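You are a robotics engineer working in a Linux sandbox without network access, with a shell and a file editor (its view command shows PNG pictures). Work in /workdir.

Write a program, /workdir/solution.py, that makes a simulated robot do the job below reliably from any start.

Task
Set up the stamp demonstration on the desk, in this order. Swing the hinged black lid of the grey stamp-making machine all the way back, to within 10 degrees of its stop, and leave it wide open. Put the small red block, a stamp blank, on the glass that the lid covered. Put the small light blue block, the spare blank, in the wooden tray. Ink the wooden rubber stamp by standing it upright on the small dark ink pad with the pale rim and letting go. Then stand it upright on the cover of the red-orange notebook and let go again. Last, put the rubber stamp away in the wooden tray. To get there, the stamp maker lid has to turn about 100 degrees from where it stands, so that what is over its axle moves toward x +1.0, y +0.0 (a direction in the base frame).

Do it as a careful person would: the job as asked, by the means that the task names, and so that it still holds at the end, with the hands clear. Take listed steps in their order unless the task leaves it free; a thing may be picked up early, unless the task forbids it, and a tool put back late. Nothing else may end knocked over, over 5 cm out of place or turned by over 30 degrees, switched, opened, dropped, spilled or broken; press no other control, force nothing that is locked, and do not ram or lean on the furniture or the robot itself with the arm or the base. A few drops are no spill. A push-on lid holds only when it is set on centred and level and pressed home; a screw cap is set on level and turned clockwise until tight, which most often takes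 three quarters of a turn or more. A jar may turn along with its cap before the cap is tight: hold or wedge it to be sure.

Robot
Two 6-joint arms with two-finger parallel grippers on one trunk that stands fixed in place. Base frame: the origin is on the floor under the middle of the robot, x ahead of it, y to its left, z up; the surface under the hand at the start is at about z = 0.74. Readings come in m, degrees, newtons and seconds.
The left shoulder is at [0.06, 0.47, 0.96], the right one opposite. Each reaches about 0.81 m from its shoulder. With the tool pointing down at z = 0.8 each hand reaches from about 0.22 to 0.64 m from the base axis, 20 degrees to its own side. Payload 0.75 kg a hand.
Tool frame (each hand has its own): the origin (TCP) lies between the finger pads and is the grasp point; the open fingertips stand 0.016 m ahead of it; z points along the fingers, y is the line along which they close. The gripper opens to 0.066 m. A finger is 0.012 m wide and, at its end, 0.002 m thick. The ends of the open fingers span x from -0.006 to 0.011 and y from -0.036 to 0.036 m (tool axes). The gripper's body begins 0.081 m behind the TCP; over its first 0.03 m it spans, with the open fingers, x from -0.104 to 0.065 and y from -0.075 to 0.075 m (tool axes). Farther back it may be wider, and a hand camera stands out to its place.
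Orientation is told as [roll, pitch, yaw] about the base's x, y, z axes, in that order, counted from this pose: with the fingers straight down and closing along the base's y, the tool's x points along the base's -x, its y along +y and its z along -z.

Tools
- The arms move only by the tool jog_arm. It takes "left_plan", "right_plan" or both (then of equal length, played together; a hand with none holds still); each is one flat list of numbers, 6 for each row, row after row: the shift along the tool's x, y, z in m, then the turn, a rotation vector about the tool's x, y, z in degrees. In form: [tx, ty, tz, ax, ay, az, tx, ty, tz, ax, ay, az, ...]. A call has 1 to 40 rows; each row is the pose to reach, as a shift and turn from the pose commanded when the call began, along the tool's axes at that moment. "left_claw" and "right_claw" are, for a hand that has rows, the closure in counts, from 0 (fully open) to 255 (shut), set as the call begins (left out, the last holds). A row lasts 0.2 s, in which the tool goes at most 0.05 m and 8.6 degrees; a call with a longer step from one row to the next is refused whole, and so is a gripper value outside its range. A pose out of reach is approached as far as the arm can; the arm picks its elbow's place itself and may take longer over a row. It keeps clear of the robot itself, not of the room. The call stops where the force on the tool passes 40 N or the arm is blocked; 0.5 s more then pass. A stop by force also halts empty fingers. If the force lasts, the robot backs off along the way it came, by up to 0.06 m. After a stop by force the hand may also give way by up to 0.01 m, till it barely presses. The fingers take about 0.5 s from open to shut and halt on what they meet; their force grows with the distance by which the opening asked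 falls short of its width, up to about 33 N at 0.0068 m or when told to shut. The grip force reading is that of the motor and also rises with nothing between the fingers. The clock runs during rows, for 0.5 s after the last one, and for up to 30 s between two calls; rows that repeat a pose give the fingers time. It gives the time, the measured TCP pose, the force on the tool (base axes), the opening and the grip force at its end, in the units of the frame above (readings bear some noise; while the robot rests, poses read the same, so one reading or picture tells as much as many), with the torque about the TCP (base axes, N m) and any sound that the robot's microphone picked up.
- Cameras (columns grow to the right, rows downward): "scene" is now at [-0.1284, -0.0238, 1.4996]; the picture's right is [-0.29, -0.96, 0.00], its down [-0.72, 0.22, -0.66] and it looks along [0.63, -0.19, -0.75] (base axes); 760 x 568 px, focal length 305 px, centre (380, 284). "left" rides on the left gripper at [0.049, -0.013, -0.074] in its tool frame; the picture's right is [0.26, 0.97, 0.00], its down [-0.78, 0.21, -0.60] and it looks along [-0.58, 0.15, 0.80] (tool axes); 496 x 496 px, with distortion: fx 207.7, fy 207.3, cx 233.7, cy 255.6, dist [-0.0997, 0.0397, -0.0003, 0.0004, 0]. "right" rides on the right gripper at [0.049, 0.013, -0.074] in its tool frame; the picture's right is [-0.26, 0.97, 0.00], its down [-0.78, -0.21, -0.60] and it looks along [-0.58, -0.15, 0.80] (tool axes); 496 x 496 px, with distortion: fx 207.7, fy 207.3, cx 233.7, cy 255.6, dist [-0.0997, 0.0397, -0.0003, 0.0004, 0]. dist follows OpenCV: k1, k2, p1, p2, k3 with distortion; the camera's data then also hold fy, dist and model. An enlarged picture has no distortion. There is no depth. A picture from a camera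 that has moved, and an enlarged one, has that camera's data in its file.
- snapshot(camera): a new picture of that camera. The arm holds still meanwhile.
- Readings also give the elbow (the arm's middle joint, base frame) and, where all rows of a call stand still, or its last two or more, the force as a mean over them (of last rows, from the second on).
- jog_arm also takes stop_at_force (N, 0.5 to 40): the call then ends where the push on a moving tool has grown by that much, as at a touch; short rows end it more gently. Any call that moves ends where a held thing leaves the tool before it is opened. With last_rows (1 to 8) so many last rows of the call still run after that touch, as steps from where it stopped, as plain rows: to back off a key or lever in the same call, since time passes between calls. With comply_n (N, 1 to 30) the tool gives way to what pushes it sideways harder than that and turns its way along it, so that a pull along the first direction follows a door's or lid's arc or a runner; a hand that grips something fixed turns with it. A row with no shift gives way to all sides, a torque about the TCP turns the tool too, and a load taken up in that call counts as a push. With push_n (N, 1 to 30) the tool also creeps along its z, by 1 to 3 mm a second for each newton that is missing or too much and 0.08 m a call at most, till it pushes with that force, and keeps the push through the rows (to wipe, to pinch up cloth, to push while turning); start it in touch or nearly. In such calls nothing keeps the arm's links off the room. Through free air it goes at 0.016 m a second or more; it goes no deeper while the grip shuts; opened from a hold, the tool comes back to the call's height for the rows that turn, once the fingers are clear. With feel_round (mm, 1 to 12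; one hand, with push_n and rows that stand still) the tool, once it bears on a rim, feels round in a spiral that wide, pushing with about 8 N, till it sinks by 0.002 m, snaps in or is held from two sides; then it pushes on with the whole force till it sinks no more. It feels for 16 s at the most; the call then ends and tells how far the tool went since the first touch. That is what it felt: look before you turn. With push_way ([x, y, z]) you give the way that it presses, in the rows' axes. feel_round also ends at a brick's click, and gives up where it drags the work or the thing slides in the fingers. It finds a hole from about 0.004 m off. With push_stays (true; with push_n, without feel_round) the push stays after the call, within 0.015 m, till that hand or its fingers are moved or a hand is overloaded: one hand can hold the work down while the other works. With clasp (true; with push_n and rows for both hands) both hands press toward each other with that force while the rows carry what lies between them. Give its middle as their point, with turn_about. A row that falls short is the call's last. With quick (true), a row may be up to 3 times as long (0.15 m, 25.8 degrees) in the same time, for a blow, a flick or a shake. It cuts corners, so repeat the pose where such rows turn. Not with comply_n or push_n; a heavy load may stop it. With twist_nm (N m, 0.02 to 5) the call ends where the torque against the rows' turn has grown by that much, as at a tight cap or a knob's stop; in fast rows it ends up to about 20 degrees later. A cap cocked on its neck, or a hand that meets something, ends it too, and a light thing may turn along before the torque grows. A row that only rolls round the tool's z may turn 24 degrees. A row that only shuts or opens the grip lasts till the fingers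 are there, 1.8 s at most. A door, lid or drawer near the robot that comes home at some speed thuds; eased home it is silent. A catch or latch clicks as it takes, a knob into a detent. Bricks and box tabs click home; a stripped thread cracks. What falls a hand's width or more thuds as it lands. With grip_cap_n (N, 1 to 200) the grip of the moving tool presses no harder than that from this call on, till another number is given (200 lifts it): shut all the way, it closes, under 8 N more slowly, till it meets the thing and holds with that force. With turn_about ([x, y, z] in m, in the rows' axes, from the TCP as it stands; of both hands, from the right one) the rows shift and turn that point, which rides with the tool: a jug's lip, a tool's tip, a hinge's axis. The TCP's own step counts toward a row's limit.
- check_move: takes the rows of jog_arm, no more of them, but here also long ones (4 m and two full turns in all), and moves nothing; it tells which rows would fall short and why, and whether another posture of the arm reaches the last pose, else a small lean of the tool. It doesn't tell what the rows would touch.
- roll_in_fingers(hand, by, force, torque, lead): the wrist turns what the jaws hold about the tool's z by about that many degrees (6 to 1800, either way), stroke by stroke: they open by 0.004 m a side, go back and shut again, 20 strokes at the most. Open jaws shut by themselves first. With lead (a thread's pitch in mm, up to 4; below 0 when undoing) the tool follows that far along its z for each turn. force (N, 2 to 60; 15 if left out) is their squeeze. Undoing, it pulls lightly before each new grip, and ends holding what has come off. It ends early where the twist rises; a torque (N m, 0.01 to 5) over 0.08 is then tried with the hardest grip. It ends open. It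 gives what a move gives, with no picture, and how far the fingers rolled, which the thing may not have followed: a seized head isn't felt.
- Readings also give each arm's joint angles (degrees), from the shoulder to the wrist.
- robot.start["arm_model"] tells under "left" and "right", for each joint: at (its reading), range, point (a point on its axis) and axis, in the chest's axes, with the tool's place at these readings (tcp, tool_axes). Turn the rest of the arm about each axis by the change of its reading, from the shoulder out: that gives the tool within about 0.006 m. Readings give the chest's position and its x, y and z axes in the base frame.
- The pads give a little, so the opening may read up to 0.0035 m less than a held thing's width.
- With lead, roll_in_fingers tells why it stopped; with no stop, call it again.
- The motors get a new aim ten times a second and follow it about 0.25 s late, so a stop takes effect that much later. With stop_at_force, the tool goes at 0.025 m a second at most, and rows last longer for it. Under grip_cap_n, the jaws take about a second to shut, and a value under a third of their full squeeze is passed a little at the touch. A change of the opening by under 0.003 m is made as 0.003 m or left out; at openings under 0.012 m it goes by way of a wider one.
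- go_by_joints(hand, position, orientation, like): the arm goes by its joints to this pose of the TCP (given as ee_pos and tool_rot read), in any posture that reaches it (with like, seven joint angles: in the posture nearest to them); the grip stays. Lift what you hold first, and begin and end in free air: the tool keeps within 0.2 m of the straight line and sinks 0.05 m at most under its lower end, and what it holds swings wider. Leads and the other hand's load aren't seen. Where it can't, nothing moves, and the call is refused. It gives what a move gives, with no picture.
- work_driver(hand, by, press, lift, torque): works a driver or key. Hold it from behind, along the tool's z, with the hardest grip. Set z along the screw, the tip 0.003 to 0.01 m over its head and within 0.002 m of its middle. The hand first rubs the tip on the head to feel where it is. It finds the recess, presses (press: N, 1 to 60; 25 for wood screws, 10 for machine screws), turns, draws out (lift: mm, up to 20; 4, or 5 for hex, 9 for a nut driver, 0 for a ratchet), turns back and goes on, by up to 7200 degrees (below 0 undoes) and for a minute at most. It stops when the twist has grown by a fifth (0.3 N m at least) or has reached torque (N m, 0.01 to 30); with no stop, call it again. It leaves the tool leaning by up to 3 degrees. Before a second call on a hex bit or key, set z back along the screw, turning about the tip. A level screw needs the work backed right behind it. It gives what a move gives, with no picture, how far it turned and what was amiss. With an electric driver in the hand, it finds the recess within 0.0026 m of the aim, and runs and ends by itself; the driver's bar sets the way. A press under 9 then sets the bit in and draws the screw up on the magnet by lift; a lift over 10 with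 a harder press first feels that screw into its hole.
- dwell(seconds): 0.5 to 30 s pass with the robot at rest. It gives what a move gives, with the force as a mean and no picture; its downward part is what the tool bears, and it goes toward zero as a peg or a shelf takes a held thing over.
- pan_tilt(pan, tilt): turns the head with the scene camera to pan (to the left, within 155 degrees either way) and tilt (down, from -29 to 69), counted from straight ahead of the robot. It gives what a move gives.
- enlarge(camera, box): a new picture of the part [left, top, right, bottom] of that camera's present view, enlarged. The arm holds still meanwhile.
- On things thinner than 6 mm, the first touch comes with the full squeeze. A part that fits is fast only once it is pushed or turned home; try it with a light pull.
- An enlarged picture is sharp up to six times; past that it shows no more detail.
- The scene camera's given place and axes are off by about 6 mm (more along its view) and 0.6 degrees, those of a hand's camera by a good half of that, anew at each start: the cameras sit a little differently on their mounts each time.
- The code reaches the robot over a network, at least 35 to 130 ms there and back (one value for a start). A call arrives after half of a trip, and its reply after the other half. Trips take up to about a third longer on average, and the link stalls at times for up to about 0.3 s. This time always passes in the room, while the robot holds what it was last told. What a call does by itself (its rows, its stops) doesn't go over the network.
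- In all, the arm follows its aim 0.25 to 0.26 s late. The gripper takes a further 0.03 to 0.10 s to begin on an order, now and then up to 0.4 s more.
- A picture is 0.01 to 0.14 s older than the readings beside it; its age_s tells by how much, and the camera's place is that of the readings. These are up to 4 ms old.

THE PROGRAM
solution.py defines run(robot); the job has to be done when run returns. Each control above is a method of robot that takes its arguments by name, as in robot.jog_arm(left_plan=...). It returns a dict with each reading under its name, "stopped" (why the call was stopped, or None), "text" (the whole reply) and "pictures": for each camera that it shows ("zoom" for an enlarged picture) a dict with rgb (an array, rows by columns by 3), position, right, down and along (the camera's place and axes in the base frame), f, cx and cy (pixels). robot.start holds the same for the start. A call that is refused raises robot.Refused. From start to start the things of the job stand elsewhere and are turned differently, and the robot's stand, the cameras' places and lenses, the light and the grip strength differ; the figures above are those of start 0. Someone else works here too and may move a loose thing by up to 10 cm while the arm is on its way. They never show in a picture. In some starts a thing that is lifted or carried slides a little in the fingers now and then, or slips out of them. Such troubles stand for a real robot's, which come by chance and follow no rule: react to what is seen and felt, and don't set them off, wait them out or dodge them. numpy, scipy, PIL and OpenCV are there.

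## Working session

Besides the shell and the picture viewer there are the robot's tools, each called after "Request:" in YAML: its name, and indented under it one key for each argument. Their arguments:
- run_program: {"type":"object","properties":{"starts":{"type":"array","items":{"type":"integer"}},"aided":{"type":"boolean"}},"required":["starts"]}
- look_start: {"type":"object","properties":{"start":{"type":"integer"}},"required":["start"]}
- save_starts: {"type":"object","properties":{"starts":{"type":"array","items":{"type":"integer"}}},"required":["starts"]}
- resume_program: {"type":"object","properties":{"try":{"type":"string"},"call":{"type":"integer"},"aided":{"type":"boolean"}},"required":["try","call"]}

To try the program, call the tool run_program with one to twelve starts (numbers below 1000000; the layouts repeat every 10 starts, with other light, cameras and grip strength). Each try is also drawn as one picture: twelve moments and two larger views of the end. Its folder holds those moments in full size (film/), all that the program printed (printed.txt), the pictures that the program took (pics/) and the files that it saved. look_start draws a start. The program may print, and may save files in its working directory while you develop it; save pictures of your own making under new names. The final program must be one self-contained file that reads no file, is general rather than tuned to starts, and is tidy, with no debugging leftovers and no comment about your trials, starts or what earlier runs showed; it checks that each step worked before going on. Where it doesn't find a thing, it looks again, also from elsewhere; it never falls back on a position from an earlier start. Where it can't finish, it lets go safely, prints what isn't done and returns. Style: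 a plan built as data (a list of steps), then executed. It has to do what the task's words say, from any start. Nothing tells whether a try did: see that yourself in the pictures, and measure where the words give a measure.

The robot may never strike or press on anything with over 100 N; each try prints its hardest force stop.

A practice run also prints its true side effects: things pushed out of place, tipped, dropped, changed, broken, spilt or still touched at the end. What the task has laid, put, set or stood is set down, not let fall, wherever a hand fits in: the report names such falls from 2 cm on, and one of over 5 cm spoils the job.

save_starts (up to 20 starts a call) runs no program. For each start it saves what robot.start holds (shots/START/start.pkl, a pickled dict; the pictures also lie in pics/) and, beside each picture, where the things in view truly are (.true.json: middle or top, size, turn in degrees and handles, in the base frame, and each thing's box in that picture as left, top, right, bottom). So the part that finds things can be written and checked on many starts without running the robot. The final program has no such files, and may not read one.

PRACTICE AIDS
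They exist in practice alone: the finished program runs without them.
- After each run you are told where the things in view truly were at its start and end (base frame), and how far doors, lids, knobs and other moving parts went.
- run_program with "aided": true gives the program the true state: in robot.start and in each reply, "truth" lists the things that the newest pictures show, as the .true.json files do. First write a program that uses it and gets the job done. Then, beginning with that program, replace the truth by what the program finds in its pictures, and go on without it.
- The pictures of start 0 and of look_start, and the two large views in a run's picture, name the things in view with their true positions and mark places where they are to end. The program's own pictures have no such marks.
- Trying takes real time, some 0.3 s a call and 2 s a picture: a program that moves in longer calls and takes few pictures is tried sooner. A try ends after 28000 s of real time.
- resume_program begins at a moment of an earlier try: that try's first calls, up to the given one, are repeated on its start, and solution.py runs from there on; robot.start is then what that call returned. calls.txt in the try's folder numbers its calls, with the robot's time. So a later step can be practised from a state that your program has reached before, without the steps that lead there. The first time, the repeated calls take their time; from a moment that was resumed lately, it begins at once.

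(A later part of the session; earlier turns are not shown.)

```bash
cd /workdir && cat src/c_world.py src/d_planner.py
```

```text
# ----------------------------------------------------------------------------- what is known

def variances(shifts, turns):
    """A covariance for a nudge, from its spread in metres and in degrees."""
    return np.diag(np.r_[np.broadcast_to(shifts, 3), np.radians(np.broadcast_to(turns, 3))] ** 2)


HEAD_ERROR = variances((0.004, 0.004, 0.007), 0.5)
MOUNT_ERROR = variances(0.0025, 0.35)
JOINT_ERROR = np.diag(np.radians([1.5, 1.5, 1.5, 3.5, 2.0, 2.0]) ** 2)
HAND_PLAY = variances(0.002, 0.5)
IN_FINGERS = variances((0.003, 0.0015, 0.003), (3, 7, 3))


def on_surface(pose, shifts, degrees):
    """The covariance of a thing that rests on a level surface, in its own axes."""
    axes = np.kron(np.eye(2), pose[:3, :3])
    return axes.T @ variances((shifts, shifts, 0.0004), (0.3, 0.3, degrees)) @ axes


def lies_over(top, half, point):
    return (np.abs(carry(invert(top), point[None])[0, :2]) < half).all()


def in_good_view(view, screen, name, place):
    """Whether a thing at that place is near enough, and seen steeply enough, to be judged."""
    ray = screen.camera[:3, 3] - place
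    far = np.linalg.norm(ray)
    return far / view.focal < 0.0022 and ray[2] / far > THINGS[name].least_slant


def in_fingers(pose):
    """The covariance, in its own axes, of a thing that may have slid from that pose in the tool."""
    axes = np.kron(np.eye(2), pose[:3, :3].T)
    axes[:3, 3:] = pose[:3, :3].T @ np.cross(np.eye(3), pose[:3, 3]).T
    return axes @ IN_FINGERS @ axes.T


class World:
    """The things' poses and the errors of arms and cameras, kept in one Kalman filter.

    Each entry of the state has six numbers: joint offsets (radians) or a nudge of a pose.
    A held thing's pose is kept in the frame of the tool that holds it.
    """

    def __init__(self, robot):
        self.robot, self.readings = robot, robot.start
        errors = {"scene": HEAD_ERROR}
        for side in SHOULDERS:
            errors.update({side: MOUNT_ERROR, f"{side} joints": JOINT_ERROR, f"{side} play": HAND_PLAY})
        self.slot = {key: slice(6 * i, 6 * i + 6) for i, key in enumerate([*errors, *THINGS])}
        self.state = np.zeros(6 * len(self.slot))
        self.spread = np.zeros((len(self.state), len(self.state)))
        for key, error in errors.items():
            self.forget(key, error)
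        self.poses, self.holder, self.lid = {}, {}, 0.0
        self.head = View(robot.start["pictures"]["scene"])
        self.last_look = {side: self.read_tool(side) for side in SHOULDERS}
        self.mounts = {side: invert(self.read_tool(side)) @ View(robot.start["pictures"][side]).read_pose
                       for side in SHOULDERS}

    def forget(self, key, spread):
        slot = self.slot[key]
        self.spread[slot, :] = self.spread[:, slot] = self.state[slot] = 0
        self.spread[slot, slot] = spread

    def loosen(self, key, spread):
        self.spread[self.slot[key], self.slot[key]] += spread

    # the arms

    def read_tool(self, side):
        pose = shift(*self.readings[f"{side}_ee_pos"])
        pose[:3, :3] = Rotation.from_euler("xyz", self.readings[f"{side}_tool_rot"], degrees=True).as_matrix()
        return pose @ POINTING_DOWN

    def true_tool(self, side, reading, state):
        joints = joints_for(side, reading) + np.degrees(state[self.slot[f"{side} joints"]])
        return links(side, joints)[1] @ nudge(state[self.slot[f"{side} play"]])

    def tool(self, side):
        return self.true_tool(side, self.read_tool(side), self.state)

    def read_joints_for(self, side, tools):
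        """What the arm's joints read when its tool truly has these poses."""
        joints = joints_for(side, tools @ invert(nudge(self.state[self.slot[f"{side} play"]])))
        if np.isnan(joints).any():
            raise Trouble(f"out of the {side} arm's reach")
        return joints - np.degrees(self.state[self.slot[f"{side} joints"]])

    def arm_balls(self, side):
        tool = self.tool(side)
        fingers = finger_balls(self.readings[f"{side}_finger_gap"])
        fingers = np.vstack([fingers, fingers * (0, 1, 1, 1)]) + (0, 0, 0, 0.002)
        elbow = links(side, joints_for(side, tool))[0]
        return [np.c_[carry(pose, balls[:, :3]), balls[:, 3]]
                for pose, balls in ((tool, fingers), (tool, HAND_BALLS), (elbow, FOREARM_BALLS))]

    # the things

    def pose(self, name):
        return self.tool(self.holder[name]) @ self.poses[name] if name in self.holder else self.poses[name]

    def held_by(self, side):
        return next((name for name, holder in self.holder.items() if holder == side), None)

    def take_hold(self, name, side):
        self.poses[name] = invert(self.tool(side)) @ self.poses[name]
        self.holder[name] = side
        self.forget(name, in_fingers(self.poses[name]))

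    def let_go(self, name):
        """The thing is taken to stand upright on whatever lies under it."""
        pose = self.pose(name)
        del self.holder[name]
        heading = np.degrees(np.arctan2(pose[1, 0], pose[0, 0]))
        self.poses[name] = shift(*pose[:2, 3], self.level_under(name, pose[:3, 3])) @ turn("z", heading)
        self.forget(name, on_surface(self.poses[name], 0.004, 6))

    def lose(self, name):
        self.holder.pop(name, None)
        self.poses.pop(name, None)

    def lid_pose(self, angle):
        return self.poses["stamp maker"] @ HINGE @ turn("y", angle) @ invert(HINGE)

    def solids(self, *but):
        solids = [solid.at(self.pose(name)) for name in self.poses if name not in but
                  for solid in THINGS[name].solids]
        if "stamp maker" in self.poses and "lid" not in but:
            solids += [solid.at(self.lid_pose(self.lid)) for solid in LID_SOLIDS + [LID_HANDLE]]
        return solids

    def obstacles(self, name, pose):
        """The solids around a thing at that pose, and those that lie no higher than its foot."""
        foot = THINGS[name].solids[0].at(pose).corners()[:, 2].min()
        around, below = [], []
        for solid in [DESK_SOLID, ROBOT_BOARD] + self.solids(name):
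            (below if solid.corners()[:, 2].max() < foot + 0.004 else around).append(solid)
        return around, below

    def surfaces(self, name):
        """(pose, half size) of the level tops that the thing may rest on, the highest first."""
        tops = [(self.poses[other] @ pose, half) for other, pose, half in TOPS
                if other in self.poses and THINGS[name].grasps]
        return tops + [(shift(z=DESK), np.array([np.inf, np.inf]))]

    def level_under(self, name, point):
        return next(top[2, 3] for top, half in self.surfaces(name) if lies_over(top, half, point))

    def patches(self, name):
        if name != "stamp maker":
            return THINGS[name].patches
        return THINGS[name].patches + (SHUT_LID_PATCHES if self.lid == 0 else [GLASS_PATCH])

    # looking

    def look(self, side, *wanted):
        """Look with a hand's camera."""
        return self.observe(side, View(self.robot.snapshot(camera=side)["pictures"][side]), wanted)

    def close_up(self, point, half):
        """An enlarged picture of the head's camera that shows this much around a point."""
        seen = carry(invert(self.head.read_pose), np.array([point]))[0]
        size = np.array(self.head.valid.shape[::-1])
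        reach = np.minimum(self.head.focal * half / seen[2] * size / size[1], size / 2)
        middle = np.clip(self.head.pixels(seen), reach, size - reach)
        box = np.r_[middle - reach, middle + reach].round().astype(int).tolist()
        return View(self.robot.enlarge(camera="scene", box=box)["pictures"]["zoom"])

    def glance(self, point, *wanted, half=0.2):
        """Look at a place with the head's camera."""
        return self.observe("scene", self.close_up(point, half), wanted)

    def measure_lid(self):
        """Find the angle at which the lid's outline lies best on the head's picture."""
        view = self.close_up((self.poses["stamp maker"] @ HINGE)[:3, 3], 0.23)
        self.observe("scene", view)
        screen = self.screen("scene", view, "lid")
        angles, scores = np.arange(0.0, LID_STOP + 6), []
        for angle in angles:
            pose = invert(screen.camera) @ self.lid_pose(angle)
            outline = Outline.of(view, pose, LID_PATCHES, screen, count=200)
            pixels = view.pixels(carry(pose, outline.points))
            scores.append(outline.best_shift(view, pixels, 1)[0] if outline.usable() else 0)
        print("lid scores", np.round(scores[::10], 2), np.round(scores[84:], 2), "best", angles[np.argmax(scores)], max(scores), self.truth_lid())  # DEV
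        if max(scores) < 0.3:
            raise Trouble("the lid is not to be seen")
        self.lid = angles[np.argmax(scores)]
        return self.lid

    def camera_pose(self, camera, view, state):
        error = nudge(state[self.slot[camera]])
        if camera == "scene":
            return view.read_pose @ error
        mount = self.mounts[camera]
        return self.true_tool(camera, view.read_pose @ invert(mount), state) @ mount @ error

    def screen(self, camera, view, name):
        own = () if name == "stamp maker" else (name,)
        solids = [solid for solid in [ROBOT_BOARD] + self.solids(*own) if solid.opaque]
        balls = [part for side in SHOULDERS for part in self.arm_balls(side)[:1 if side == camera else 3]]
        return Screen(self.camera_pose(camera, view, self.state), solids, np.vstack(balls))

    def expect(self, camera, view, name, pose):
        """The thing's pose in the camera's frame, and how that changes with the state."""
        def seen(state):
            own = pose @ nudge(state[self.slot[name]])
            if self.holder.get(name) == camera:
                return invert(self.mounts[camera] @ nudge(state[self.slot[camera]])) @ own
            if name in self.holder:
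                own = self.true_tool(self.holder[name], self.read_tool(self.holder[name]), state) @ own
            return invert(self.camera_pose(camera, view, state)) @ own

        expected, slopes = seen(self.state), np.zeros((6, len(self.state)))
        for key, slot in self.slot.items():
            if key == name or key.split()[0] in (camera, self.holder.get(name)):
                for i in range(slot.start, slot.stop):
                    state = self.state.copy()
                    state[i] += 1e-5
                    slopes[:, i] = step_between(expected, seen(state)) / 1e-5
        return expected, slopes

    def learn(self, slopes, expected_spread, fit):
        gain = self.spread @ slopes.T @ np.linalg.inv(expected_spread)
        self.state += gain @ fit.step
        self.spread -= gain @ (expected_spread - fit.spread) @ gain.T
        for name in self.poses:
            self.poses[name] = self.poses[name] @ nudge(self.state[self.slot[name]])
            self.state[self.slot[name]] = 0

    def track(self, camera, view, name):
        """Refine a thing's pose.  True if it is there, False if it is not, None if that does not show."""
        screen, patches = self.screen(camera, view, name), self.patches(name)
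        if not Outline.of(view, invert(screen.camera) @ self.pose(name), patches, screen).usable():
            return None
        if not in_good_view(view, screen, name, self.pose(name)[:3, 3]):
            return None
        expected, slopes = self.expect(camera, view, name, self.poses[name])
        spread = slopes @ self.spread @ slopes.T + variances(0.0004, 0.3)
        fit = fit_outline(view, expected, spread, patches, screen)
        self.note(camera, view, name, expected, fit)  # DEV
        if fit is None:
            return None
        if fit.support > 0.55 and fit.surprise < 30:
            self.learn(slopes, spread, fit)
            return True
        return False if fit.share > 0.4 else None

    def guesses(self, camera, view, name, near, within):
        """Poses at which the picture may show the thing, the likeliest first."""
        thing, screen = THINGS[name], self.screen(camera, view, name)
        eye, to_camera = screen.camera[:3, 3], invert(screen.camera)
        mark = np.vstack(thing.patches[0].hulls)
        size, middle = np.ptp(mark, axis=0)[:2].mean(), (mark.min(0) + mark.max(0)) / 2
        guesses, places = [], 0
        for blob in blobs(view, screen.camera, thing.patches[0].colour, size, DESK + middle[2]):
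            for top, half in self.surfaces(name):
                spot = eye + (blob - eye) * (top[2, 3] + middle[2] - eye[2]) / (blob - eye)[2]
                if lies_over(top, half, spot):
                    break
            front = carry(to_camera, (spot + 0.01 * unit(eye - spot))[None])
            hidden = screen.behind_arms(front)[0] or screen.behind_things(front)[0]
            if hidden or not in_good_view(view, screen, name, spot):
                continue
            if near is not None and np.linalg.norm((spot - near)[:2]) > within:
                continue
            for rest, angle in itertools.product(thing.rests, range(0, thing.symmetry, 12)):
                pose = shift(z=top[2, 3]) @ turn("z", angle) @ rest
                ray = spot - eye
                centre = carry(pose, middle[None])[0]
                pose = moved(pose, eye + ray * (centre[2] - eye[2]) / ray[2] - centre)
                outline = Outline.of(view, to_camera @ pose, self.patches(name), screen, count=24)
                if outline.usable():
                    pixels = view.pixels(carry(to_camera @ pose, outline.points))
                    radius = 0.3 * size * view.focal / np.linalg.norm(ray)
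                    score, offset = outline.best_shift(view, pixels, radius)
                    aside = screen.camera[:3, :2] @ offset / view.focal * (ray @ screen.camera[:3, 2])
                    aside -= (ray + aside) * aside[2] / (ray + aside)[2]
                    guesses.append((score * outline.share ** 0.3, moved(pose, aside)))
            places += 1
            if places == 6:
                break
        return [pose for score, pose in sorted(guesses, key=lambda guess: -guess[0]) if score > 0.25]

    def search(self, camera, view, name, near=None, within=0.16):
        """Look for a thing all over the picture, or near a point; True if it was found."""
        screen, slot, best = self.screen(camera, view, name), self.slot[name], None
        for pose in self.guesses(camera, view, name, near, within)[:6]:
            expected, slopes = self.expect(camera, view, name, pose)
            loose, others = on_surface(pose, 0.02, 10), slopes.copy()
            others[:, slot] = 0
            spread = others @ self.spread @ others.T + loose + variances(0.0004, 0.3)
            fit = fit_outline(view, expected, spread, self.patches(name), screen)
            if fit and fit.support > THINGS[name].sure + 0.35 * (1 - fit.share) and fit.surprise < 20:
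                merit = fit.support + 0.2 * fit.share - 0.01 * fit.surprise
                if best is None or merit > best[0]:
                    best = merit, pose, loose, slopes, spread, fit, expected
        self.note(camera, view, name + " (search)", best and best[6], best and best[5])  # DEV
        if best is None:
            return False
        _, self.poses[name], loose, slopes, spread, fit, _ = best
        self.forget(name, loose)
        self.learn(slopes, spread, fit)
        return True

    def observe(self, camera, view, wanted=()):
        """Bring all that the picture shows up to date; gives what track gave for each thing."""
        if camera in SHOULDERS:
            self.allow_play(camera)
        found = {}
        for name in THINGS:
            if name in self.holder:
                self.loosen(name, in_fingers(self.poses[name]))
            elif name in self.poses and name != "stamp maker":
                self.loosen(name, on_surface(self.poses[name], 0.0005, 0.5))
        for name in sorted(self.poses, key=SURE_FIRST.index):
            found[name] = self.track(camera, view, name)
        for name in SURE_FIRST:
            if name in self.holder or found.get(name):
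                continue
            if name not in self.poses:
                found[name] = self.search(camera, view, name) or None
            elif name in wanted or found[name] is False and name != "stamp maker":
                found[name] = self.search(camera, view, name, self.poses[name][:3, 3]) or found[name]
        return found

    def allow_play(self, side):
        """The farther an arm has gone since its last look, the less its play is known."""
        step = step_between(self.last_look[side], self.read_tool(side))
        self.last_look[side] = self.read_tool(side)
        kept = np.exp(-0.05 - np.linalg.norm(step[:3]) / 0.15 - np.linalg.norm(step[3:]) / 0.7)
        slot = self.slot[f"{side} play"]
        self.state[slot] *= kept
        self.spread[slot, :] *= kept
        self.spread[:, slot] *= kept
        self.loosen(f"{side} play", (1 - kept**2) * HAND_PLAY)


# ----------------------------------------------------------------------------- planning

HOVER = 0.07
GRIP_OPENINGS = (0.066, 0.054)


def spheres(pose, balls):
    centres = carry(pose, balls[:, :3])
    return centres, np.broadcast_to(balls[:, 3], centres.shape[:-1])


def least_gap(solids, centres, radii):
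    return np.min([(solid.gap_to(centres) - radii).min(-1) for solid in solids], axis=0)


def arm_gap(side, joints, opening, solids, sag=0.0):
    """How far forearm, hand and fingers stay from the solids, for each posture."""
    elbow, tool = links(side, joints)
    hand = spheres(moved(tool, -sag * UP), np.vstack([finger_balls(opening), HAND_BALLS]))
    return np.minimum(least_gap(solids, *hand), least_gap(solids, *spheres(elbow, FOREARM_BALLS)))


def tightness(gap, least, ample):
    """The cost of a gap: 0 from ample on, infinite below least."""
    return np.where(gap < least, np.inf, 3 * np.clip((ample - gap) / (ample - least), 0, None) ** 2)


def way_out(tool):
    """The direction in which the hand comes to a thing on the desk and leaves it."""
    return unit(UP - 0.5 * tool[..., :3, 2])


def backed(tool, length):
    return moved(tool, way_out(tool) * length)


def visit_cost(side, tools, opening, solids, floors):
    """The cost of coming down to each tool pose: strain on the arm and nearness to things."""
    stages = np.stack([backed(tools, back) for back in (0, HOVER / 3, HOVER)])
    joints = joints_for(side, stages)
    cost = strain(joints).max(0)
    free = np.isfinite(cost)
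    if free.any():
        around = arm_gap(side, joints[:, free], opening, solids).min(0)
        below = arm_gap(side, joints[0, free], opening, floors)
        cost[free] += tightness(around, 0.003, 0.022) + tightness(below, 0.002, 0.008)
    return cost


@dataclass
class Grip:
    """A way to take a thing: the hand, its pose in the thing's frame, and its opening."""
    side: str
    grasp: np.ndarray
    opening: float
    cost: float
    joints: np.ndarray


def detour(start, end):
    """A small cost for turning the joints far."""
    return np.abs(end - start).max(-1) / 500


def grips_for(world, name, side, pose):
    """The ways in which a hand can take the thing at that pose, the best first."""
    grasps, costs = map(np.array, zip(*THINGS[name].grasps))
    solids, floors = world.obstacles(name, pose)
    tools = pose @ grasps
    joints = joints_for(side, tools)
    costs = costs + np.nan_to_num(detour(joints_for(side, world.tool(side)), joints))
    options = np.array([costs + visit_cost(side, tools, opening, solids, floors) + 0.8 * rank
                        for rank, opening in enumerate(GRIP_OPENINGS)])
    best, opening = options.min(0), options.argmin(0)
    return [Grip(side, grasps[i], GRIP_OPENINGS[opening[i]], best[i], joints[i])
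            for i in np.argsort(best) if np.isfinite(best[i])]


def best_landing(world, name, grips, spots):
    """(cost, grip, spot) of the cheapest way to set the thing on one of the (pose, cost) spots."""
    best = (np.inf, None, None)
    if not grips or not spots:
        return best
    side = grips[0].side
    poses, spot_costs = map(np.array, zip(*spots))
    tools = poses[None] @ np.array([grip.grasp for grip in grips])[:, None]
    joints = joints_for(side, tools)
    base = np.array([grip.cost + np.nan_to_num(detour(grip.joints, own)) for grip, own in zip(grips, joints)])
    base = base + spot_costs
    bound = (base + strain(joints)).ravel()
    solids, floors = world.obstacles(name, poses[0])
    for batch in np.array_split(np.argsort(bound), len(bound) // 400 + 1):
        if bound[batch[0]] >= best[0]:
            break
        g, s = np.unravel_index(batch, base.shape)
        cost = base[g, s] + visit_cost(side, tools[g, s], THINGS[name].release, solids, floors)
        i = cost.argmin()
        if cost[i] < best[0]:
            best = (cost[i], grips[g[i]], poses[s[i]])
    return best


def route(side, start, goal, opening, solids, load=None):
    """Postures from start to goal that pass over the solids, no higher than they need to."""
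    def raised(joints, lift, draw):
        return np.clip(joints + [0, -lift - draw / 2, draw, 0, lift - draw / 2, 0],
                       np.minimum(JOINT_LOW + 3, joints), np.maximum(JOINT_HIGH - 3, joints))

    def gaps(joints):
        gap = arm_gap(side, joints, opening, solids, sag=0.012)
        if load is not None:
            tool = moved(links(side, joints)[1], -0.012 * UP)
            gap = np.minimum(gap, least_gap(solids, *spheres(tool, load)))
        return gap

    vias = [(0, 0), (5, 0), (11, 0), (18, 0), (28, 0), (40, 0), (6, 25), (16, 25), (28, 25)]
    ends = links(side, np.array([start, goal]))[1][:, None, :3, 3]
    end_gaps = gaps(np.array([start, goal]))[:, None] - 0.003
    best_cost, best = np.inf, None
    for first, second in itertools.product(vias, repeat=2):
        knots = np.array([start, raised(start, *first), raised(goal, *second), goal])
        legs = np.abs(np.diff(knots, axis=0)).max(1)
        length = np.linalg.norm(np.diff(knots, axis=0)[:, :3], axis=1).sum() / 40
        if length >= best_cost:
            continue
        path = np.vstack([np.linspace(a, b, int(leg / 2.5) + 2)[1:]
                          for a, b, leg in zip(knots, knots[1:], legs)])
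        from_ends = np.linalg.norm(links(side, path)[1][:, :3, 3] - ends, axis=-1)
        tight = tightness(gaps(path), np.minimum(0.008, (end_gaps + 0.3 * from_ends).min(0)), 0.03)
        cost = length + 4 * tight.mean() + tight.max()
        if cost < best_cost:
            best_cost, best = cost, path
    if best is None:
        raise Trouble(f"no clear way for the {side} arm")
    return best


@dataclass
class Site:
    """A level rectangle on a support, with the offsets from its middle at which a thing may go."""
    label: str
    support: str
    top: np.ndarray
    half: np.ndarray
    offsets: list
    ample: float

    def frame(self, world):
        return world.pose(self.support) @ self.top

    def margin(self, name, pose):
        """How far a thing stays inside the rectangle; its pose is in the rectangle's frame."""
        return (self.half - np.abs(THINGS[name].solids[0].at(pose).corners()[:, :2])).min()

    def spots(self, world, name):
        """(pose, cost) for standing the thing here; the middle is liked best."""
        spots = []
        for (x, y), angle in itertools.product(self.offsets, range(0, 360, 10)):
            pose = shift(x, y) @ turn("z", angle)
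            cost = tightness(self.margin(name, pose), 0.005, self.ample) + np.hypot(x, y) / 0.1
            if np.isfinite(cost):
                spots.append((self.frame(world) @ pose, float(cost)))
        return spaced(world, name, spots, 0.008, 0.03, beside=self.support)

    def bears(self, world, name):
        """Whether the thing stands upright here."""
        pose = invert(self.frame(world)) @ world.pose(name)
        return self.margin(name, pose) > -0.003 and abs(pose[2, 3]) < 0.004 and pose[2, 2] > 0.99


def spaced(world, name, spots, least, ample, beside=None):
    """The spots, priced by their nearness to other things."""
    solids = [ROBOT_BOARD] + world.solids(name, beside)
    gaps = least_gap(solids, *spheres(np.array([pose for pose, _ in spots]), THINGS[name].balls))
    return [(pose, cost + extra) for (pose, cost), extra in zip(spots, tightness(gaps, least, ample))
            if np.isfinite(extra)]


def stretch(side, pose):
    """A rough cost for how far an arm has to reach for a thing at that pose."""
    far = np.linalg.norm(SHOULDERS[side][:2, 3] - pose[:2, 3])
    return (max(far - 0.52, 0) / 0.07) ** 2


def nearer_hand(pose):
    return "left" if pose[1, 3] > 0 else "right"


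def relay_spots(world, name, side):
    """Free spots on the desk from which the given hand can take the thing over."""
    places = [shift(x, y, DESK) for x in np.arange(0.26, 0.43, 0.025) for y in np.arange(-0.3, 0.301, 0.025)]
    spots = [(place @ turn("z", angle), stretch(side, place) + (max(0.29 - place[0, 3], 0) / 0.04) ** 2)
             for place in places if stretch(side, place) < 6 and stretch(OTHER[side], place) < 12
             for angle in range(0, 360, 30)]
    return spaced(world, name, spots, 0.015, 0.05)


@dataclass
class Stroke:
    """A way to swing the lid: the tool follows a point of it, from that far behind, up to an angle."""
    point: np.ndarray
    behind: float
    until: float
    opening: float
    hover: float

    def tools(self, world, side, angles, pitch, swing):
        """Tool poses on the point; the fingers are one above the other."""
        roll = -90 if side == "right" else 90
        tools = world.pose("stamp maker") @ turn("y", 90 + pitch) @ turn("z", roll) @ turn("y", -swing)
        tools[:, :3, 3] = (world.lid_pose(angles) @ self.point)[:, :3, 3]
        return tools @ shift(z=-self.behind)

    def plan(self, world):
        """The hand that does it best, and its lean: pitch and swing at the start and at the end."""
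        angles = np.linspace(world.lid, self.until, 9)
        solids = [DESK_SOLID, ROBOT_BOARD] + world.solids("lid")
        walls = [[wall.at(world.lid_pose(angle)) for wall in LID_SOLIDS[1:]] for angle in angles[[0, -1]]]
        best = (np.inf, None, None)
        for side, *lean in itertools.product(SHOULDERS, *[range(-16, 33, 8), (0, 10, 20)] * 2):
            tools = self.tools(world, side, angles, *np.linspace(lean[:2], lean[2:], len(angles)).T)
            joints = joints_for(side, np.vstack([tools[:1] @ shift(z=-self.hover), tools]))
            cost = strain(joints).max() + np.sum((np.subtract(lean, (20, 5, 20, 10)) / 35) ** 2)
            if cost < best[0]:
                cost += tightness(arm_gap(side, joints, self.opening, solids).min(), 0.003, 0.022)
                for wall, posture in zip(walls, (joints[:2], joints[-1:])):
                    cost += tightness(arm_gap(side, posture, 0.6 * self.opening, wall).min(), -0.004, 0.012)
                best = min(best, (cost, side, lean), key=lambda option: option[0])
        if best[1] is None:
            raise Trouble("no arm reaches the lid")
        return best[1:]

    def path(self, world, side, lean):
        angles = np.linspace(world.lid, self.until, 30)
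        return list(self.tools(world, side, angles, *np.linspace(lean[:2], lean[2:], len(angles)).T))


LIFT_BY_BAR = Stroke(LID_BAR, behind=0.003, until=86, opening=0.034, hover=0.05)
PUSH_HOME = Stroke(LID_INSIDE, behind=0.016, until=LID_STOP + 3, opening=0.0, hover=0.1)
```

```bash
cd /workdir && cat src/e_motion.py src/f_steps.py
```

```text
# ----------------------------------------------------------------------------- moving

# When a joint turns back, its aim has to cross this band before friction lets it follow.
FRICTION_BAND = np.array([0.3, 1.8, 0.5, 0.3, 0.45, 0.5])


class Arm:
    """One arm.  It takes true tool poses and leads the joints' aims by what they lag."""

    def __init__(self, robot, world, side):
        self.robot, self.world, self.side = robot, world, side
        self.commanded = world.read_tool(side)
        self.heading = np.zeros(6)

    @property
    def tool(self):
        return self.world.tool(self.side)

    @property
    def gap(self):
        return self.world.readings[f"{self.side}_finger_gap"]

    def play(self, rows, **options):
        """Command these poses, a row each; False if the arm was stopped."""
        for first in range(0, len(rows), 40):
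            part = rows[first:first + 40]
            steps = np.array([step_between(self.commanded, pose) for pose in part])
            plan = np.c_[steps[:, :3], np.degrees(steps[:, 3:])].ravel().tolist()
            reply = self.robot.jog_arm(**{f"{self.side}_plan": plan}, **options)
            self.world.readings, self.commanded = reply, part[-1]
            self.trace(reply, part)  # DEV
            if reply["stopped"]:
                self.commanded, self.heading = self.world.read_tool(self.side), np.zeros(6)
                return False
        return True

    def aims(self, path):
        """The poses to command so that the joints go along a path of readings."""
        now, aim = joints_for(self.side, np.array([self.world.read_tool(self.side), self.commanded]))
        bias, aims = aim - now - self.heading * FRICTION_BAND / 2, []
        for step, joints in zip(np.diff(np.vstack([now, path]), axis=0), path):
            self.heading = np.clip(self.heading + step / 0.2, -1, 1)
            bias = bias * np.exp(-np.abs(step).max() / 40)
            aims.append(joints + bias + self.heading * FRICTION_BAND / 2)
        aims = np.array(aims)
        aims[:, 2] = np.maximum(aims[:, 2], ELBOW_KINK + 3)
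        return list(links(self.side, aims)[1])

    def follow(self, tools, pace=0.012):
        """Go through the true tool poses, with rows at most pace apart."""
        rows, last = [], self.commanded
        aims = self.aims(self.world.read_joints_for(self.side, np.array(tools)))
        for aim, beyond in zip(aims, aims[1:] + [None]):
            if beyond is None or len(line(last, beyond, pace)) > 1:
                rows += line(last, aim, pace)
                last = aim
        free = self.play(rows + [last])
        print("        miss", np.round((self.tool[:3, 3] - tools[-1][:3, 3]) * 1000, 1), np.round(joints_for(self.side, self.tool) - joints_for(self.side, tools[-1]), 1))  # DEV
        return free

    def travel(self, goal, pace=0.035):
        """Go round whatever is in the way to a tool pose in free air."""
        held = self.world.held_by(self.side)
        load = None
        if held:
            balls = THINGS[held].balls
            load = np.c_[carry(self.world.poses[held], balls[:, :3]), balls[:, 3]]
        solids = [DESK_SOLID, ROBOT_BOARD] + self.world.solids(held)
        start, end = joints_for(self.side, np.array([self.tool, goal]))
        if np.isnan(end).any():
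            raise Trouble(f"out of the {self.side} arm's reach")
        path = route(self.side, start, end, self.gap, solids, load)
        if not self.follow(links(self.side, path)[1], pace):
            raise Trouble(f"the {self.side} arm was stopped on its way")

    def reach(self, goal, tries=1):
        """Go straight to a near tool pose, and again for what the soft joints leave."""
        for _ in range(1 + tries):
            if distance(self.tool, goal) > 0.0025 and not self.follow(line(self.tool, goal, 0.003)):
                return False
        return distance(self.tool, goal) < 0.012

    def slide(self, vector):
        return self.follow(line(self.tool, moved(self.tool, vector), 0.003))

    def touch_down(self, level):
        """Lower the hand, to about that level, until what it holds stands and stops it."""
        for _ in range(6):
            before = self.tool[2, 3]
            self.slide(-0.004 * UP)
            after = self.tool[2, 3]
            print("      down", round((before - after) * 1000, 1), "left", round((after - level) * 1000, 1))  # DEV
            if before - after < 0.0016 and after < level + 0.005:
                return

    def open_to(self, opening, rows=2, **options):
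        claw = int(round(255 * np.clip(1 - opening / FULL_GAP, 0, 1)))
        self.play([self.commanded] * rows, **{f"{self.side}_claw": claw}, **options)

    def park(self):
        """Wait high up and to the side, out of the other arm's way and the head's view."""
        rest = moved(SHOULDERS[self.side], (0.26, 0, 0.14)) @ POINTING_DOWN
        if distance(self.tool, rest) > 0.1:
            self.travel(rest)


# ----------------------------------------------------------------------------- working

DESK_PARTS = [(0.47, -0.3, 0.76), (0.44, 0.08, 0.76)]
DESK_CORNERS = [(x, y, 0.76) for x in (0.33, 0.63) for y in (-0.36, -0.05, 0.26)]
# (hand, x, y, z, pitch, spin) from which a hand's camera overlooks a part of the desk
LOOKOUTS = [("left", 0.36, 0.1, 0.96, 0, 0), ("right", 0.33, -0.1, 0.96, 0, -30),
            ("right", 0.44, -0.33, 0.97, 0, 0), ("right", 0.3, -0.3, 0.95, 0, 0),
            ("right", 0.62, -0.38, 0.95, 25, 0), ("left", 0.3, 0.27, 0.95, 0, 0),
            ("left", 0.33, -0.02, 0.95, 15, -20), ("left", 0.52, 0.2, 0.96, 20, 0)]


def lookout_pose(side, x, y, z, pitch, spin):
    heading = np.degrees(np.arctan2(y - SHOULDERS[side][1, 3], x - SHOULDERS[side][0, 3]))
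    return shift(x, y, z) @ turn("z", heading + spin) @ turn("y", -pitch) @ POINTING_DOWN


def has_moved(before, now):
    step = step_between(before, now)
    return np.linalg.norm(step[:3]) > 0.02 or np.linalg.norm(step[3:]) > np.radians(15)


class Worker:
    """The robot's skills: finding, picking up and setting down things, and opening the lid."""

    def __init__(self, robot):
        self.world = World(robot)
        self.arms = {side: Arm(robot, self.world, side) for side in SHOULDERS}

    def use(self, side):
        self.arms[OTHER[side]].park()
        return self.arms[side]

    def park(self):
        for arm in self.arms.values():
            arm.park()

    def back_off(self):
        """After trouble, take the hands up from whatever they are near."""
        for arm in self.arms.values():
            solids = [DESK_SOLID] + self.world.solids(self.world.held_by(arm.side))
            if arm_gap(arm.side, joints_for(arm.side, arm.tool), arm.gap, solids) < 0.025:
                arm.slide(way_out(arm.tool) * HOVER)

    # finding

    def look_from(self, lookout, *wanted):
        arm = self.use(lookout[0])
        arm.travel(lookout_pose(*lookout))
        return self.world.look(arm.side, *wanted)

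    def survey(self):
        """Find the things, and look at them with each hand, which calibrates its arm."""
        self.park()
        for part in DESK_PARTS:
            self.world.glance(part)
        self.find("stamp maker")
        for lookout in LOOKOUTS[:3]:
            self.look_from(lookout)

    def searches(self, name):
        """Look for a thing from one place after the other; yields what each look found."""
        world = self.world
        if name in world.poses:
            place = world.pose(name)[:3, 3]
            yield world.glance(place, name)
            self.park()
            yield world.glance(place, name)
            for lookout in sorted(LOOKOUTS, key=lambda row: np.linalg.norm(row[1:4] - place))[:2]:
                yield self.look_from(lookout, name)
            if name != "stamp maker":
                world.lose(name)
        self.park()
        for corner in DESK_CORNERS:
            yield world.glance(corner, name)
        for lookout in LOOKOUTS:
            yield self.look_from(lookout, name)

    def find(self, name):
        if not any(found.get(name) for found in self.searches(name)):
            raise Trouble(f"the {name} is not to be seen")

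    def sees(self, arm, name):
        """Whether the hand's camera or else the head's shows the thing; None if neither can tell."""
        found = self.world.look(arm.side, name).get(name)
        return found or self.world.glance(self.world.pose(name)[:3, 3], name).get(name) or found

    # the lid

    def approach_lid(self, stroke):
        """Bring a hand to the start of the stroke; gives its arm and the poses of the stroke."""
        side, lean = stroke.plan(self.world)
        print("   stroke", side, lean)  # DEV
        arm = self.use(side)
        arm.open_to(stroke.opening)
        arm.travel(stroke.path(self.world, side, lean)[0] @ shift(z=-stroke.hover))
        for back in (0.025, 0):
            self.world.look(side)
            path = stroke.path(self.world, side, lean)
            if not arm.reach(path[0] @ shift(z=-back)):
                arm.slide(-stroke.hover * arm.tool[:3, 2])
                raise Trouble("the hand met something on its way to the lid")
        return arm, path

    def lift_lid(self):
        arm, path = self.approach_lid(LIFT_BY_BAR)
        arm.open_to(0, grip_cap_n=15)
        if 0.004 < arm.gap < 0.016 and arm.follow(path):
            self.world.lid = LIFT_BY_BAR.until
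        arm.open_to(0.022, grip_cap_n=200)
        arm.slide(-0.08 * arm.tool[:3, 2])
        arm.park()

    def push_lid(self):
        arm, path = self.approach_lid(PUSH_HOME)
        arm.follow(path, pace=0.005)
        self.world.lid = LID_STOP
        arm.slide(-0.12 * arm.tool[:3, 2])
        arm.park()

    # picking up

    def pick(self, name, grip):
        world, arm, planned = self.world, self.use(grip.side), self.world.pose(name)
        arm.open_to(grip.opening)
        arm.travel(backed(planned @ grip.grasp, HOVER))
        for height in (HOVER / 3, 0, 0):
            if not self.sees(arm, name) or has_moved(planned, world.pose(name)):
                raise Trouble(f"the {name} is no longer where it was")
            goal = backed(world.pose(name) @ grip.grasp, height)
            if not arm.reach(goal, tries=0):
                raise Trouble(f"the hand met something on its way to the {name}")
        arm.open_to(0)
        if abs(arm.gap - THINGS[name].width) > 0.007:
            arm.open_to(grip.opening)
            raise Trouble(f"the fingers did not get a good hold of the {name}")
        world.take_hold(name, arm.side)
        world.look(arm.side, name)  # DEV
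        arm.slide(way_out(arm.tool) * HOVER)
        self.check_hold(arm, name)

    def check_hold(self, arm, name, *wanted):
        """Make sure that the hand still has the thing, and see how it sits in the fingers."""
        if arm.gap < 0.008:
            self.world.lose(name)
            self.world.look(arm.side, name)
            raise Trouble(f"the {name} slipped out of the fingers")
        return self.world.look(arm.side, name, *wanted)

    # setting down

    def place(self, name, spot, support=None):
        """Stand the held thing on a spot, which lies on the support or else on the desk."""
        world, arm = self.world, self.arms[self.world.holder[name]]
        wanted = [support] if support else []

        def base():
            return world.pose(support) if support else np.eye(4)

        def goal():
            return base() @ on_base @ invert(world.poses[name])

        on_base = invert(base()) @ spot
        planned = goal()
        arm.travel(backed(planned, 0.05), 0.025)
        for height in (0.016, 0.004):
            found = self.check_hold(arm, name, *wanted)
            if support and not found.get(support):
                world.glance(base()[:3, 3], support)
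            if has_moved(planned, goal()):
                raise Trouble(f"the {name} or its place has shifted")
            arm.reach(moved(goal(), height * UP), tries=0)
        arm.touch_down(goal()[2, 3])
        self.check_hold(arm, name)
        world.let_go(name)
        arm.open_to(THINGS[name].release, rows=4)
        arm.slide(way_out(arm.tool) * (HOVER + 0.01))
        if not self.sees(arm, name):
            self.find(name)


# ----------------------------------------------------------------------------- the steps

class OpenLid:
    title = "swing the stamp maker's lid all the way back"
    lasting = True

    def advance(self, worker):
        if worker.world.lid < 65:
            worker.lift_lid()
        else:
            worker.push_lid()

    def is_done(self, worker):
        return worker.world.measure_lid() >= LID_STOP - 5


@dataclass
class Put:
    """Stand a thing on a site.  Where no one arm reaches both, it changes hands by way of the desk."""
    name: str
    site: Site
    lasting: bool = True
    next_site: Site = None
    bearable: float = 4.5

    @property
    def title(self):
        return f"put the {self.name} {self.site.label}"

    def spots(self, world):
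        spots = self.site.spots(world, self.name)
        if self.next_site and self.next_site.support in world.poses:
            side = nearer_hand(self.next_site.frame(world))
            costs = np.array([stretch(side, pose) for pose, _ in spots])
            spots = [(pose, cost + extra) for (pose, cost), extra in zip(spots, costs - costs.min())]
        return spots

    def way(self, world, grips):
        """(grip, spot, its support) for the next move, from lists of grips, one for each hand."""
        spots = self.spots(world)
        direct = min((best_landing(world, self.name, own[:150], spots) for own in grips), key=lambda way: way[0])
        taker = nearer_hand(self.site.frame(world))
        relay = (np.inf,)
        if direct[0] > self.bearable:
            givers = [own for own in grips if own and own[0].side != taker] or grips
            relay = best_landing(world, self.name, givers[0][:100], relay_spots(world, self.name, taker))
        print("   way", self.name, "direct", direct[0], direct[1] and direct[1].side, "relay", relay[0], [own[0].cost if own else None for own in grips])  # DEV
        if np.isinf(min(direct[0], relay[0])):
            raise Trouble(f"no arm can take the {self.name} there")
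        if direct[0] <= relay[0] + self.bearable:
            return direct[1], direct[2], self.site.support
        return relay[1], relay[2], None

    def advance(self, worker):
        world = worker.world
        if self.name not in world.holder:
            worker.find(self.site.support)
            worker.find(self.name)
            grips = [grips_for(world, self.name, side, world.pose(self.name)) for side in SHOULDERS]
            worker.pick(self.name, self.way(world, grips)[0])
        side = world.holder[self.name]
        held = Grip(side, invert(world.poses[self.name]), 0, 0, joints_for(side, world.tool(side)))
        worker.place(self.name, *self.way(world, [[held]])[1:])

    def is_done(self, worker):
        return self.name not in worker.world.holder and self.site.bears(worker.world, self.name)


ON_GLASS = Site("on the glass", "stamp maker", GLASS, GLASS_HALF, [(0, 0)], 0.018)
ON_PAD = Site("on the ink pad", "ink pad", shift(z=PAD_TOP), PAD, [(0, 0)], 0.0105)
ON_COVER = Site("on the notebook", "notebook", shift(z=COVER_TOP), COVER,
                list(itertools.product((-0.012, 0, 0.012), (-0.036, -0.018, 0, 0.018, 0.036))), 0.014)
IN_TRAY = Site("in the tray", "tray", shift(z=TRAY_FLOOR), TRAY_INSIDE,
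               [(x, 0) for x in np.arange(-0.05, 0.051, 0.01)], 0.018)
IN_TRAY_END = Site("in the tray", "tray", shift(z=TRAY_FLOOR), TRAY_INSIDE,
                   [(x, 0) for x in (-0.05, -0.04, 0.04, 0.05)], 0.018)

PLAN = [
    OpenLid(),
    Put("red blank", ON_GLASS),
    Put("blue blank", IN_TRAY_END),
    Put("rubber stamp", ON_PAD, lasting=False),
    Put("rubber stamp", ON_COVER, lasting=False, next_site=IN_TRAY, bearable=9),
    Put("rubber stamp", IN_TRAY, bearable=9),
]
TRIES = 10


def carry_out(step, worker, failures):
    """Work on a step until it is seen to be done; False if that does not come about."""
    for _ in range(TRIES):
        try:
            step.advance(worker)
            if step.is_done(worker):
                return True
        except failures as trouble:
            print(f"{step.title}: {trouble}")
            worker.back_off()
    return False


def run(robot):
    worker, failures = Worker(robot), (Trouble, robot.Refused)
    worker.survey()
    for step in PLAN:
        if not carry_out(step, worker, failures):
            print("not done:", step.title)
            break
        print("done:", step.title)
    worker.park()
    worker.world.measure_lid()
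```

```bash
cd /workdir && cat dev/hooks.py dev/harness.py dev/recall.py dev/show.py; ls dev runs shots | head -80; nproc; free -g
```

```text
# ---- DEV hooks: logging only
import pickle as _pk, time as _time, builtins as _bi, os as _os, traceback as _tb, copy as _copy
_f=open('log.txt','w')
def print(*a): _bi.print(*a,file=_f,flush=True)
np.set_printoptions(linewidth=220,suppress=True)
_N={'finished work tray':'tray','rubber stamp':'rubber stamp','ink pad':'ink pad','pocket notebook':'notebook'}
_D=dict(pic=None,truth=None,n=0,lid=None,moves=[],notes=[],log=[])
class _Spy:
    def __init__(s,r): s._r=r; s.start=r.start; s.Refused=r.Refused
    def __getattr__(s,k):
        f=getattr(s._r,k)
        def g(**kw):
            r=f(**kw)
            if r.get('pictures'): _D['pic']=list(r['pictures'].values())[0]; _D['truth']=r.get('truth')
            for t in r.get('truth') or []:
                if t['name']=='stamp maker lid': _D['lid']=t['now']
            for kk,v in r.items():
                if ('sound' in kk or 'hear' in kk) and v: print('      SOUND',kk,v)
            return r
        return g
def _note(self,camera,view,name,expected,fit): _D['notes'].append((name,expected,fit,self.screen(camera,view,name.split(' (')[0])))
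World.note=_note
World.truth_lid=lambda s:_D['lid']
_obs=World.observe
def _observe(self,camera,view,wanted=()):
    _D['notes']=[]; t0=_time.time(); pic=_D['pic']; n=_D['n']; _D['n']+=1
    before={k:_copy.deepcopy(v) for k,v in self.__dict__.items() if k not in('robot','head','readings')}
    before['readings']={k:v for k,v in self.readings.items() if k not in('pictures','text','truth')}
    found=_obs(self,camera,view,wanted)
    ok,jpg=cv2.imencode('.png',pic['rgb'])
    _D['log'].append(dict(cam=camera,wanted=wanted,pic={**pic,'rgb':jpg},before=before,truth=_D['truth']))
    print(f"  [{n}] {camera} {wanted} {_time.time()-t0:.1f}s",' '.join(f"{k[:4]}{'*' if '(' in k else ''}:"+('-' if x is None else f'{x.support:.2f}/{x.share:.1f}/{x.surprise:.0f}') for k,e,x,_ in _D['notes']))
    out=[]
    for name in self.poses:
        if not (found.get(name) or name in wanted or name in self.holder): continue
        P=self.pose(name); h={'rubber stamp':0.037,'red blank':0.019,'blue blank':0.019}.get(name,0); c=(P@shift(z=h))[:3,3]
        ts=[t for t in _D['truth'] or [] if _N.get(t['name'])==name or ('blank' in name and 'blank' in t['name'])]
        if ts:
            t=min(ts,key=lambda t:np.linalg.norm(t['centre']-c)); e=(c-t['centre'])*1000
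            if not h: e[2]=(P[2,3]-t['foot_top_z'][0])*1000
            y=(np.degrees(np.arctan2(P[1,0],P[0,0]))-t['yaw']+90)%180-90
            if name in wanted or name in self.holder or np.linalg.norm(e)>5: out.append(f"{name}: true {t['centre']} yaw {t['yaw']} tilt {t['tilt']} foot {t['foot_top_z'][0]} err {np.round(e,1)} {y:.0f} tilt~{np.degrees(np.arccos(np.clip(P[2,2],-1,1))):.0f}")
    for o in out: print('        ',o)
    if 'dist' in pic:
        u=_copy.copy(view); u.centre=u.centre-25; u.valid=np.ones(pic['rgb'].shape[:2],'f4'); im=np.clip(u.straighten(pic['rgb'].astype('f4'),pic),0,255).astype('u1')
    else: im=pic['rgb'].copy()
    for name,exp,fit,screen in _D['notes']:
        if exp is None: continue
        st=fit.step if fit else np.zeros(6); o=Outline.of(view,exp,self.patches(name.split(' (')[0]),screen,st)
        col=(255,255,0) if not fit else (0,255,0) if fit.support>0.55 and fit.surprise<30 else (255,0,255)
        if len(o.points):
            for q in view.pixels(carry(exp@nudge(st),o.points)): cv2.circle(im,(int(q[0]+.5),int(q[1]+.5)),1,col,-1)
    cv2.putText(im,f"{n} {camera} {' '.join(wanted)}",(5,im.shape[0]-10),0,0.6,(255,255,0),2)
    _D['log'][-1]['overlay']=cv2.imencode('.jpg',im,[cv2.IMWRITE_JPEG_QUALITY,88])[1]
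    return found
World.observe=_observe
def _trace(self,reply,rows):
    rd=self.world.read_tool(self.side); miss=step_between(rows[-1],rd)
    _D['moves'].append(dict(side=self.side,rows=joints_for(self.side,np.array(rows)),q=joints_for(self.side,rd),stopped=reply['stopped'],held=self.world.held_by(self.side),t=reply['time']))
    print(f"      {self.side[0]} t={reply['time']} n={len(rows)} p={np.round(self.tool[:3,3],3)} lag={np.round(rows[-1][:3,:3]@miss[:3]*1000,1)} {np.degrees(np.linalg.norm(miss[3:])):.1f} gap={self.gap} q={np.round(joints_for(self.side,self.tool))}",reply['stopped'] or '')
Arm.trace=_trace
_run=run
def run(robot):
    t0=_time.time()
    try: _run(_Spy(robot))
    except Exception: print(_tb.format_exc()); _bi.print(_tb.format_exc()[-600:])
    finally:
        _pk.dump(dict(log=_D['log'],moves=_D['moves']),open('log.pkl','wb'))
        _f.close()
        _bi.print('looks',_D['n'],'real %.0fs'%(_time.time()-t0)); _bi.print(''.join(l[:150] for l in open('log.txt') if l[0] not in ' l')[-900:])
import pickle, json, sys, time, copy; sys.path.insert(0,'/workdir/dev')
exec(''.join(l for f in ('a_geometry.py','b_things.py','c_vision.py','c_world.py','d_planner.py','e_motion.py','f_steps.py') for l in open('/workdir/src/'+f) if 'self.note(' in l or not l.rstrip().endswith('# DEV')))
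np.set_printoptions(linewidth=220,suppress=True)
NOTES=[]
World.note=lambda s,c,v,n,e,f:NOTES.append((n,e,f))
N={'finished work tray':'tray','rubber stamp':'rubber stamp','ink pad':'ink pad','pocket notebook':'notebook'}
def looks(run): return pickle.load(open(f'/workdir/runs/{run}/log.pkl','rb'))['log']
_blank=None
def restore(l):
    global _blank
    if _blank is None: _blank=World(type('R',(),{'start':pickle.load(open('/workdir/shots/0/start.pkl','rb'))}))
    w=copy.copy(_blank); w.__dict__={k:(v if k in('robot','head') else copy.deepcopy(v)) for k,v in _blank.__dict__.items()}
    w.__dict__.update(copy.deepcopy(l['before']))
    pic={**l['pic'],'rgb':cv2.imdecode(l['pic']['rgb'],1)}
    return w,View(pic),pic
def true_of(l,name):
    return [t for t in l['truth'] or [] if N.get(t['name'])==name or ('blank' in name and 'blank' in t['name'])]
import sys; sys.path.insert(0,'/workdir/dev')
from harness import *
name=sys.argv[1]; step=int(sys.argv[2]); tot=dict(hit=0,miss=0,fp=0,na=0); t0=time.time()
for run in sys.argv[3:]:
    L=looks(run); out=[]; last=None
    for i,l in list(enumerate(L))[:110]:
        t=true_of(l,name)
        if t and 'blank' not in name: last=t[0]
        if i%step: continue
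        w,v,pic=restore(l)
        if name in w.holder: continue
        if l['cam']!='scene': w.allow_play(l['cam'])
        P=w.poses.get(name)
        if 'blank' in name and P is not None and t: last=min(t,key=lambda t:np.linalg.norm(t['centre']-P[:3,3])); last=last if np.linalg.norm(last['centre']-P[:3,3])<0.08 else None
        elif 'blank' in name: last=None
        if last is not None: P=shift(*last['centre'][:2],last['foot_top_z'][0])@turn('z',last['yaw'])
        w.lose(name); sc=w.screen(l['cam'],v,name); share=0
        if P is not None and in_good_view(v,sc,name,P[:3,3]): share=Outline.of(v,invert(sc.camera)@P,w.patches(name),sc).share
        NOTES.clear(); ok=w.search(l['cam'],v,name); f=NOTES[-1][2]
        if ok and P is not None and np.linalg.norm((w.poses[name]-P)[:2,3])>0.015: tot['fp']+=1; out.append(f"FP{i}{l['cam'][0]}({f.support:.2f}/{f.share:.1f}@{np.round(w.poses[name][:3,3],2)})")
        elif ok: tot['hit']+=1
        elif share>0.75: tot['miss']+=1; out.append(f"miss{i}{l['cam'][0]}")
        else: tot['na']+=1
    print(run,' '.join(out))
print(name,tot,'%.0fs'%(time.time()-t0))
import sys,glob; sys.path.insert(0,'/workdir/dev')
from sheet import *
ims=[]
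for a in sys.argv[2:]:
    run,idx=a.split(':'); L=pickle.load(open(f'/workdir/runs/{run}/log.pkl','rb'))['log']
    for i in idx.split(','):
        for k in (range(int(i.split('-')[0]),int(i.split('-')[1])+1) if '-' in i else [int(i)]):
            if k<len(L): ims.append(cv2.imdecode(L[k]['overlay'],1))
c=int(sys.argv[1]); sheet(ims,'/workdir/tmp/a.png',c,min(546,1500//c))
dev:
aided_world.py
base0.py
build.sh
cal1.py
col.py
col2.py
exp1.py
exp2.py
fake.py
fric.py
harness.py
hooks.py
kin0.py
meas.py
recall.py
replay.py
sheet.py
show.py
t.py
vis0.py

runs:
002_start0
003_start0
003_start10
004_start0
005_start0
005_start9
006_start0
006_start1
007_start1
007_start2
007_start3

shots:
0
1
10
11
12
13
14
15
16
17
18
19
2
3
4
5
6
7
8
9
2
               total        used        free      shared  buff/cache   available
Mem:               3           0           3           0           0           3
Swap:              0           0           0
```

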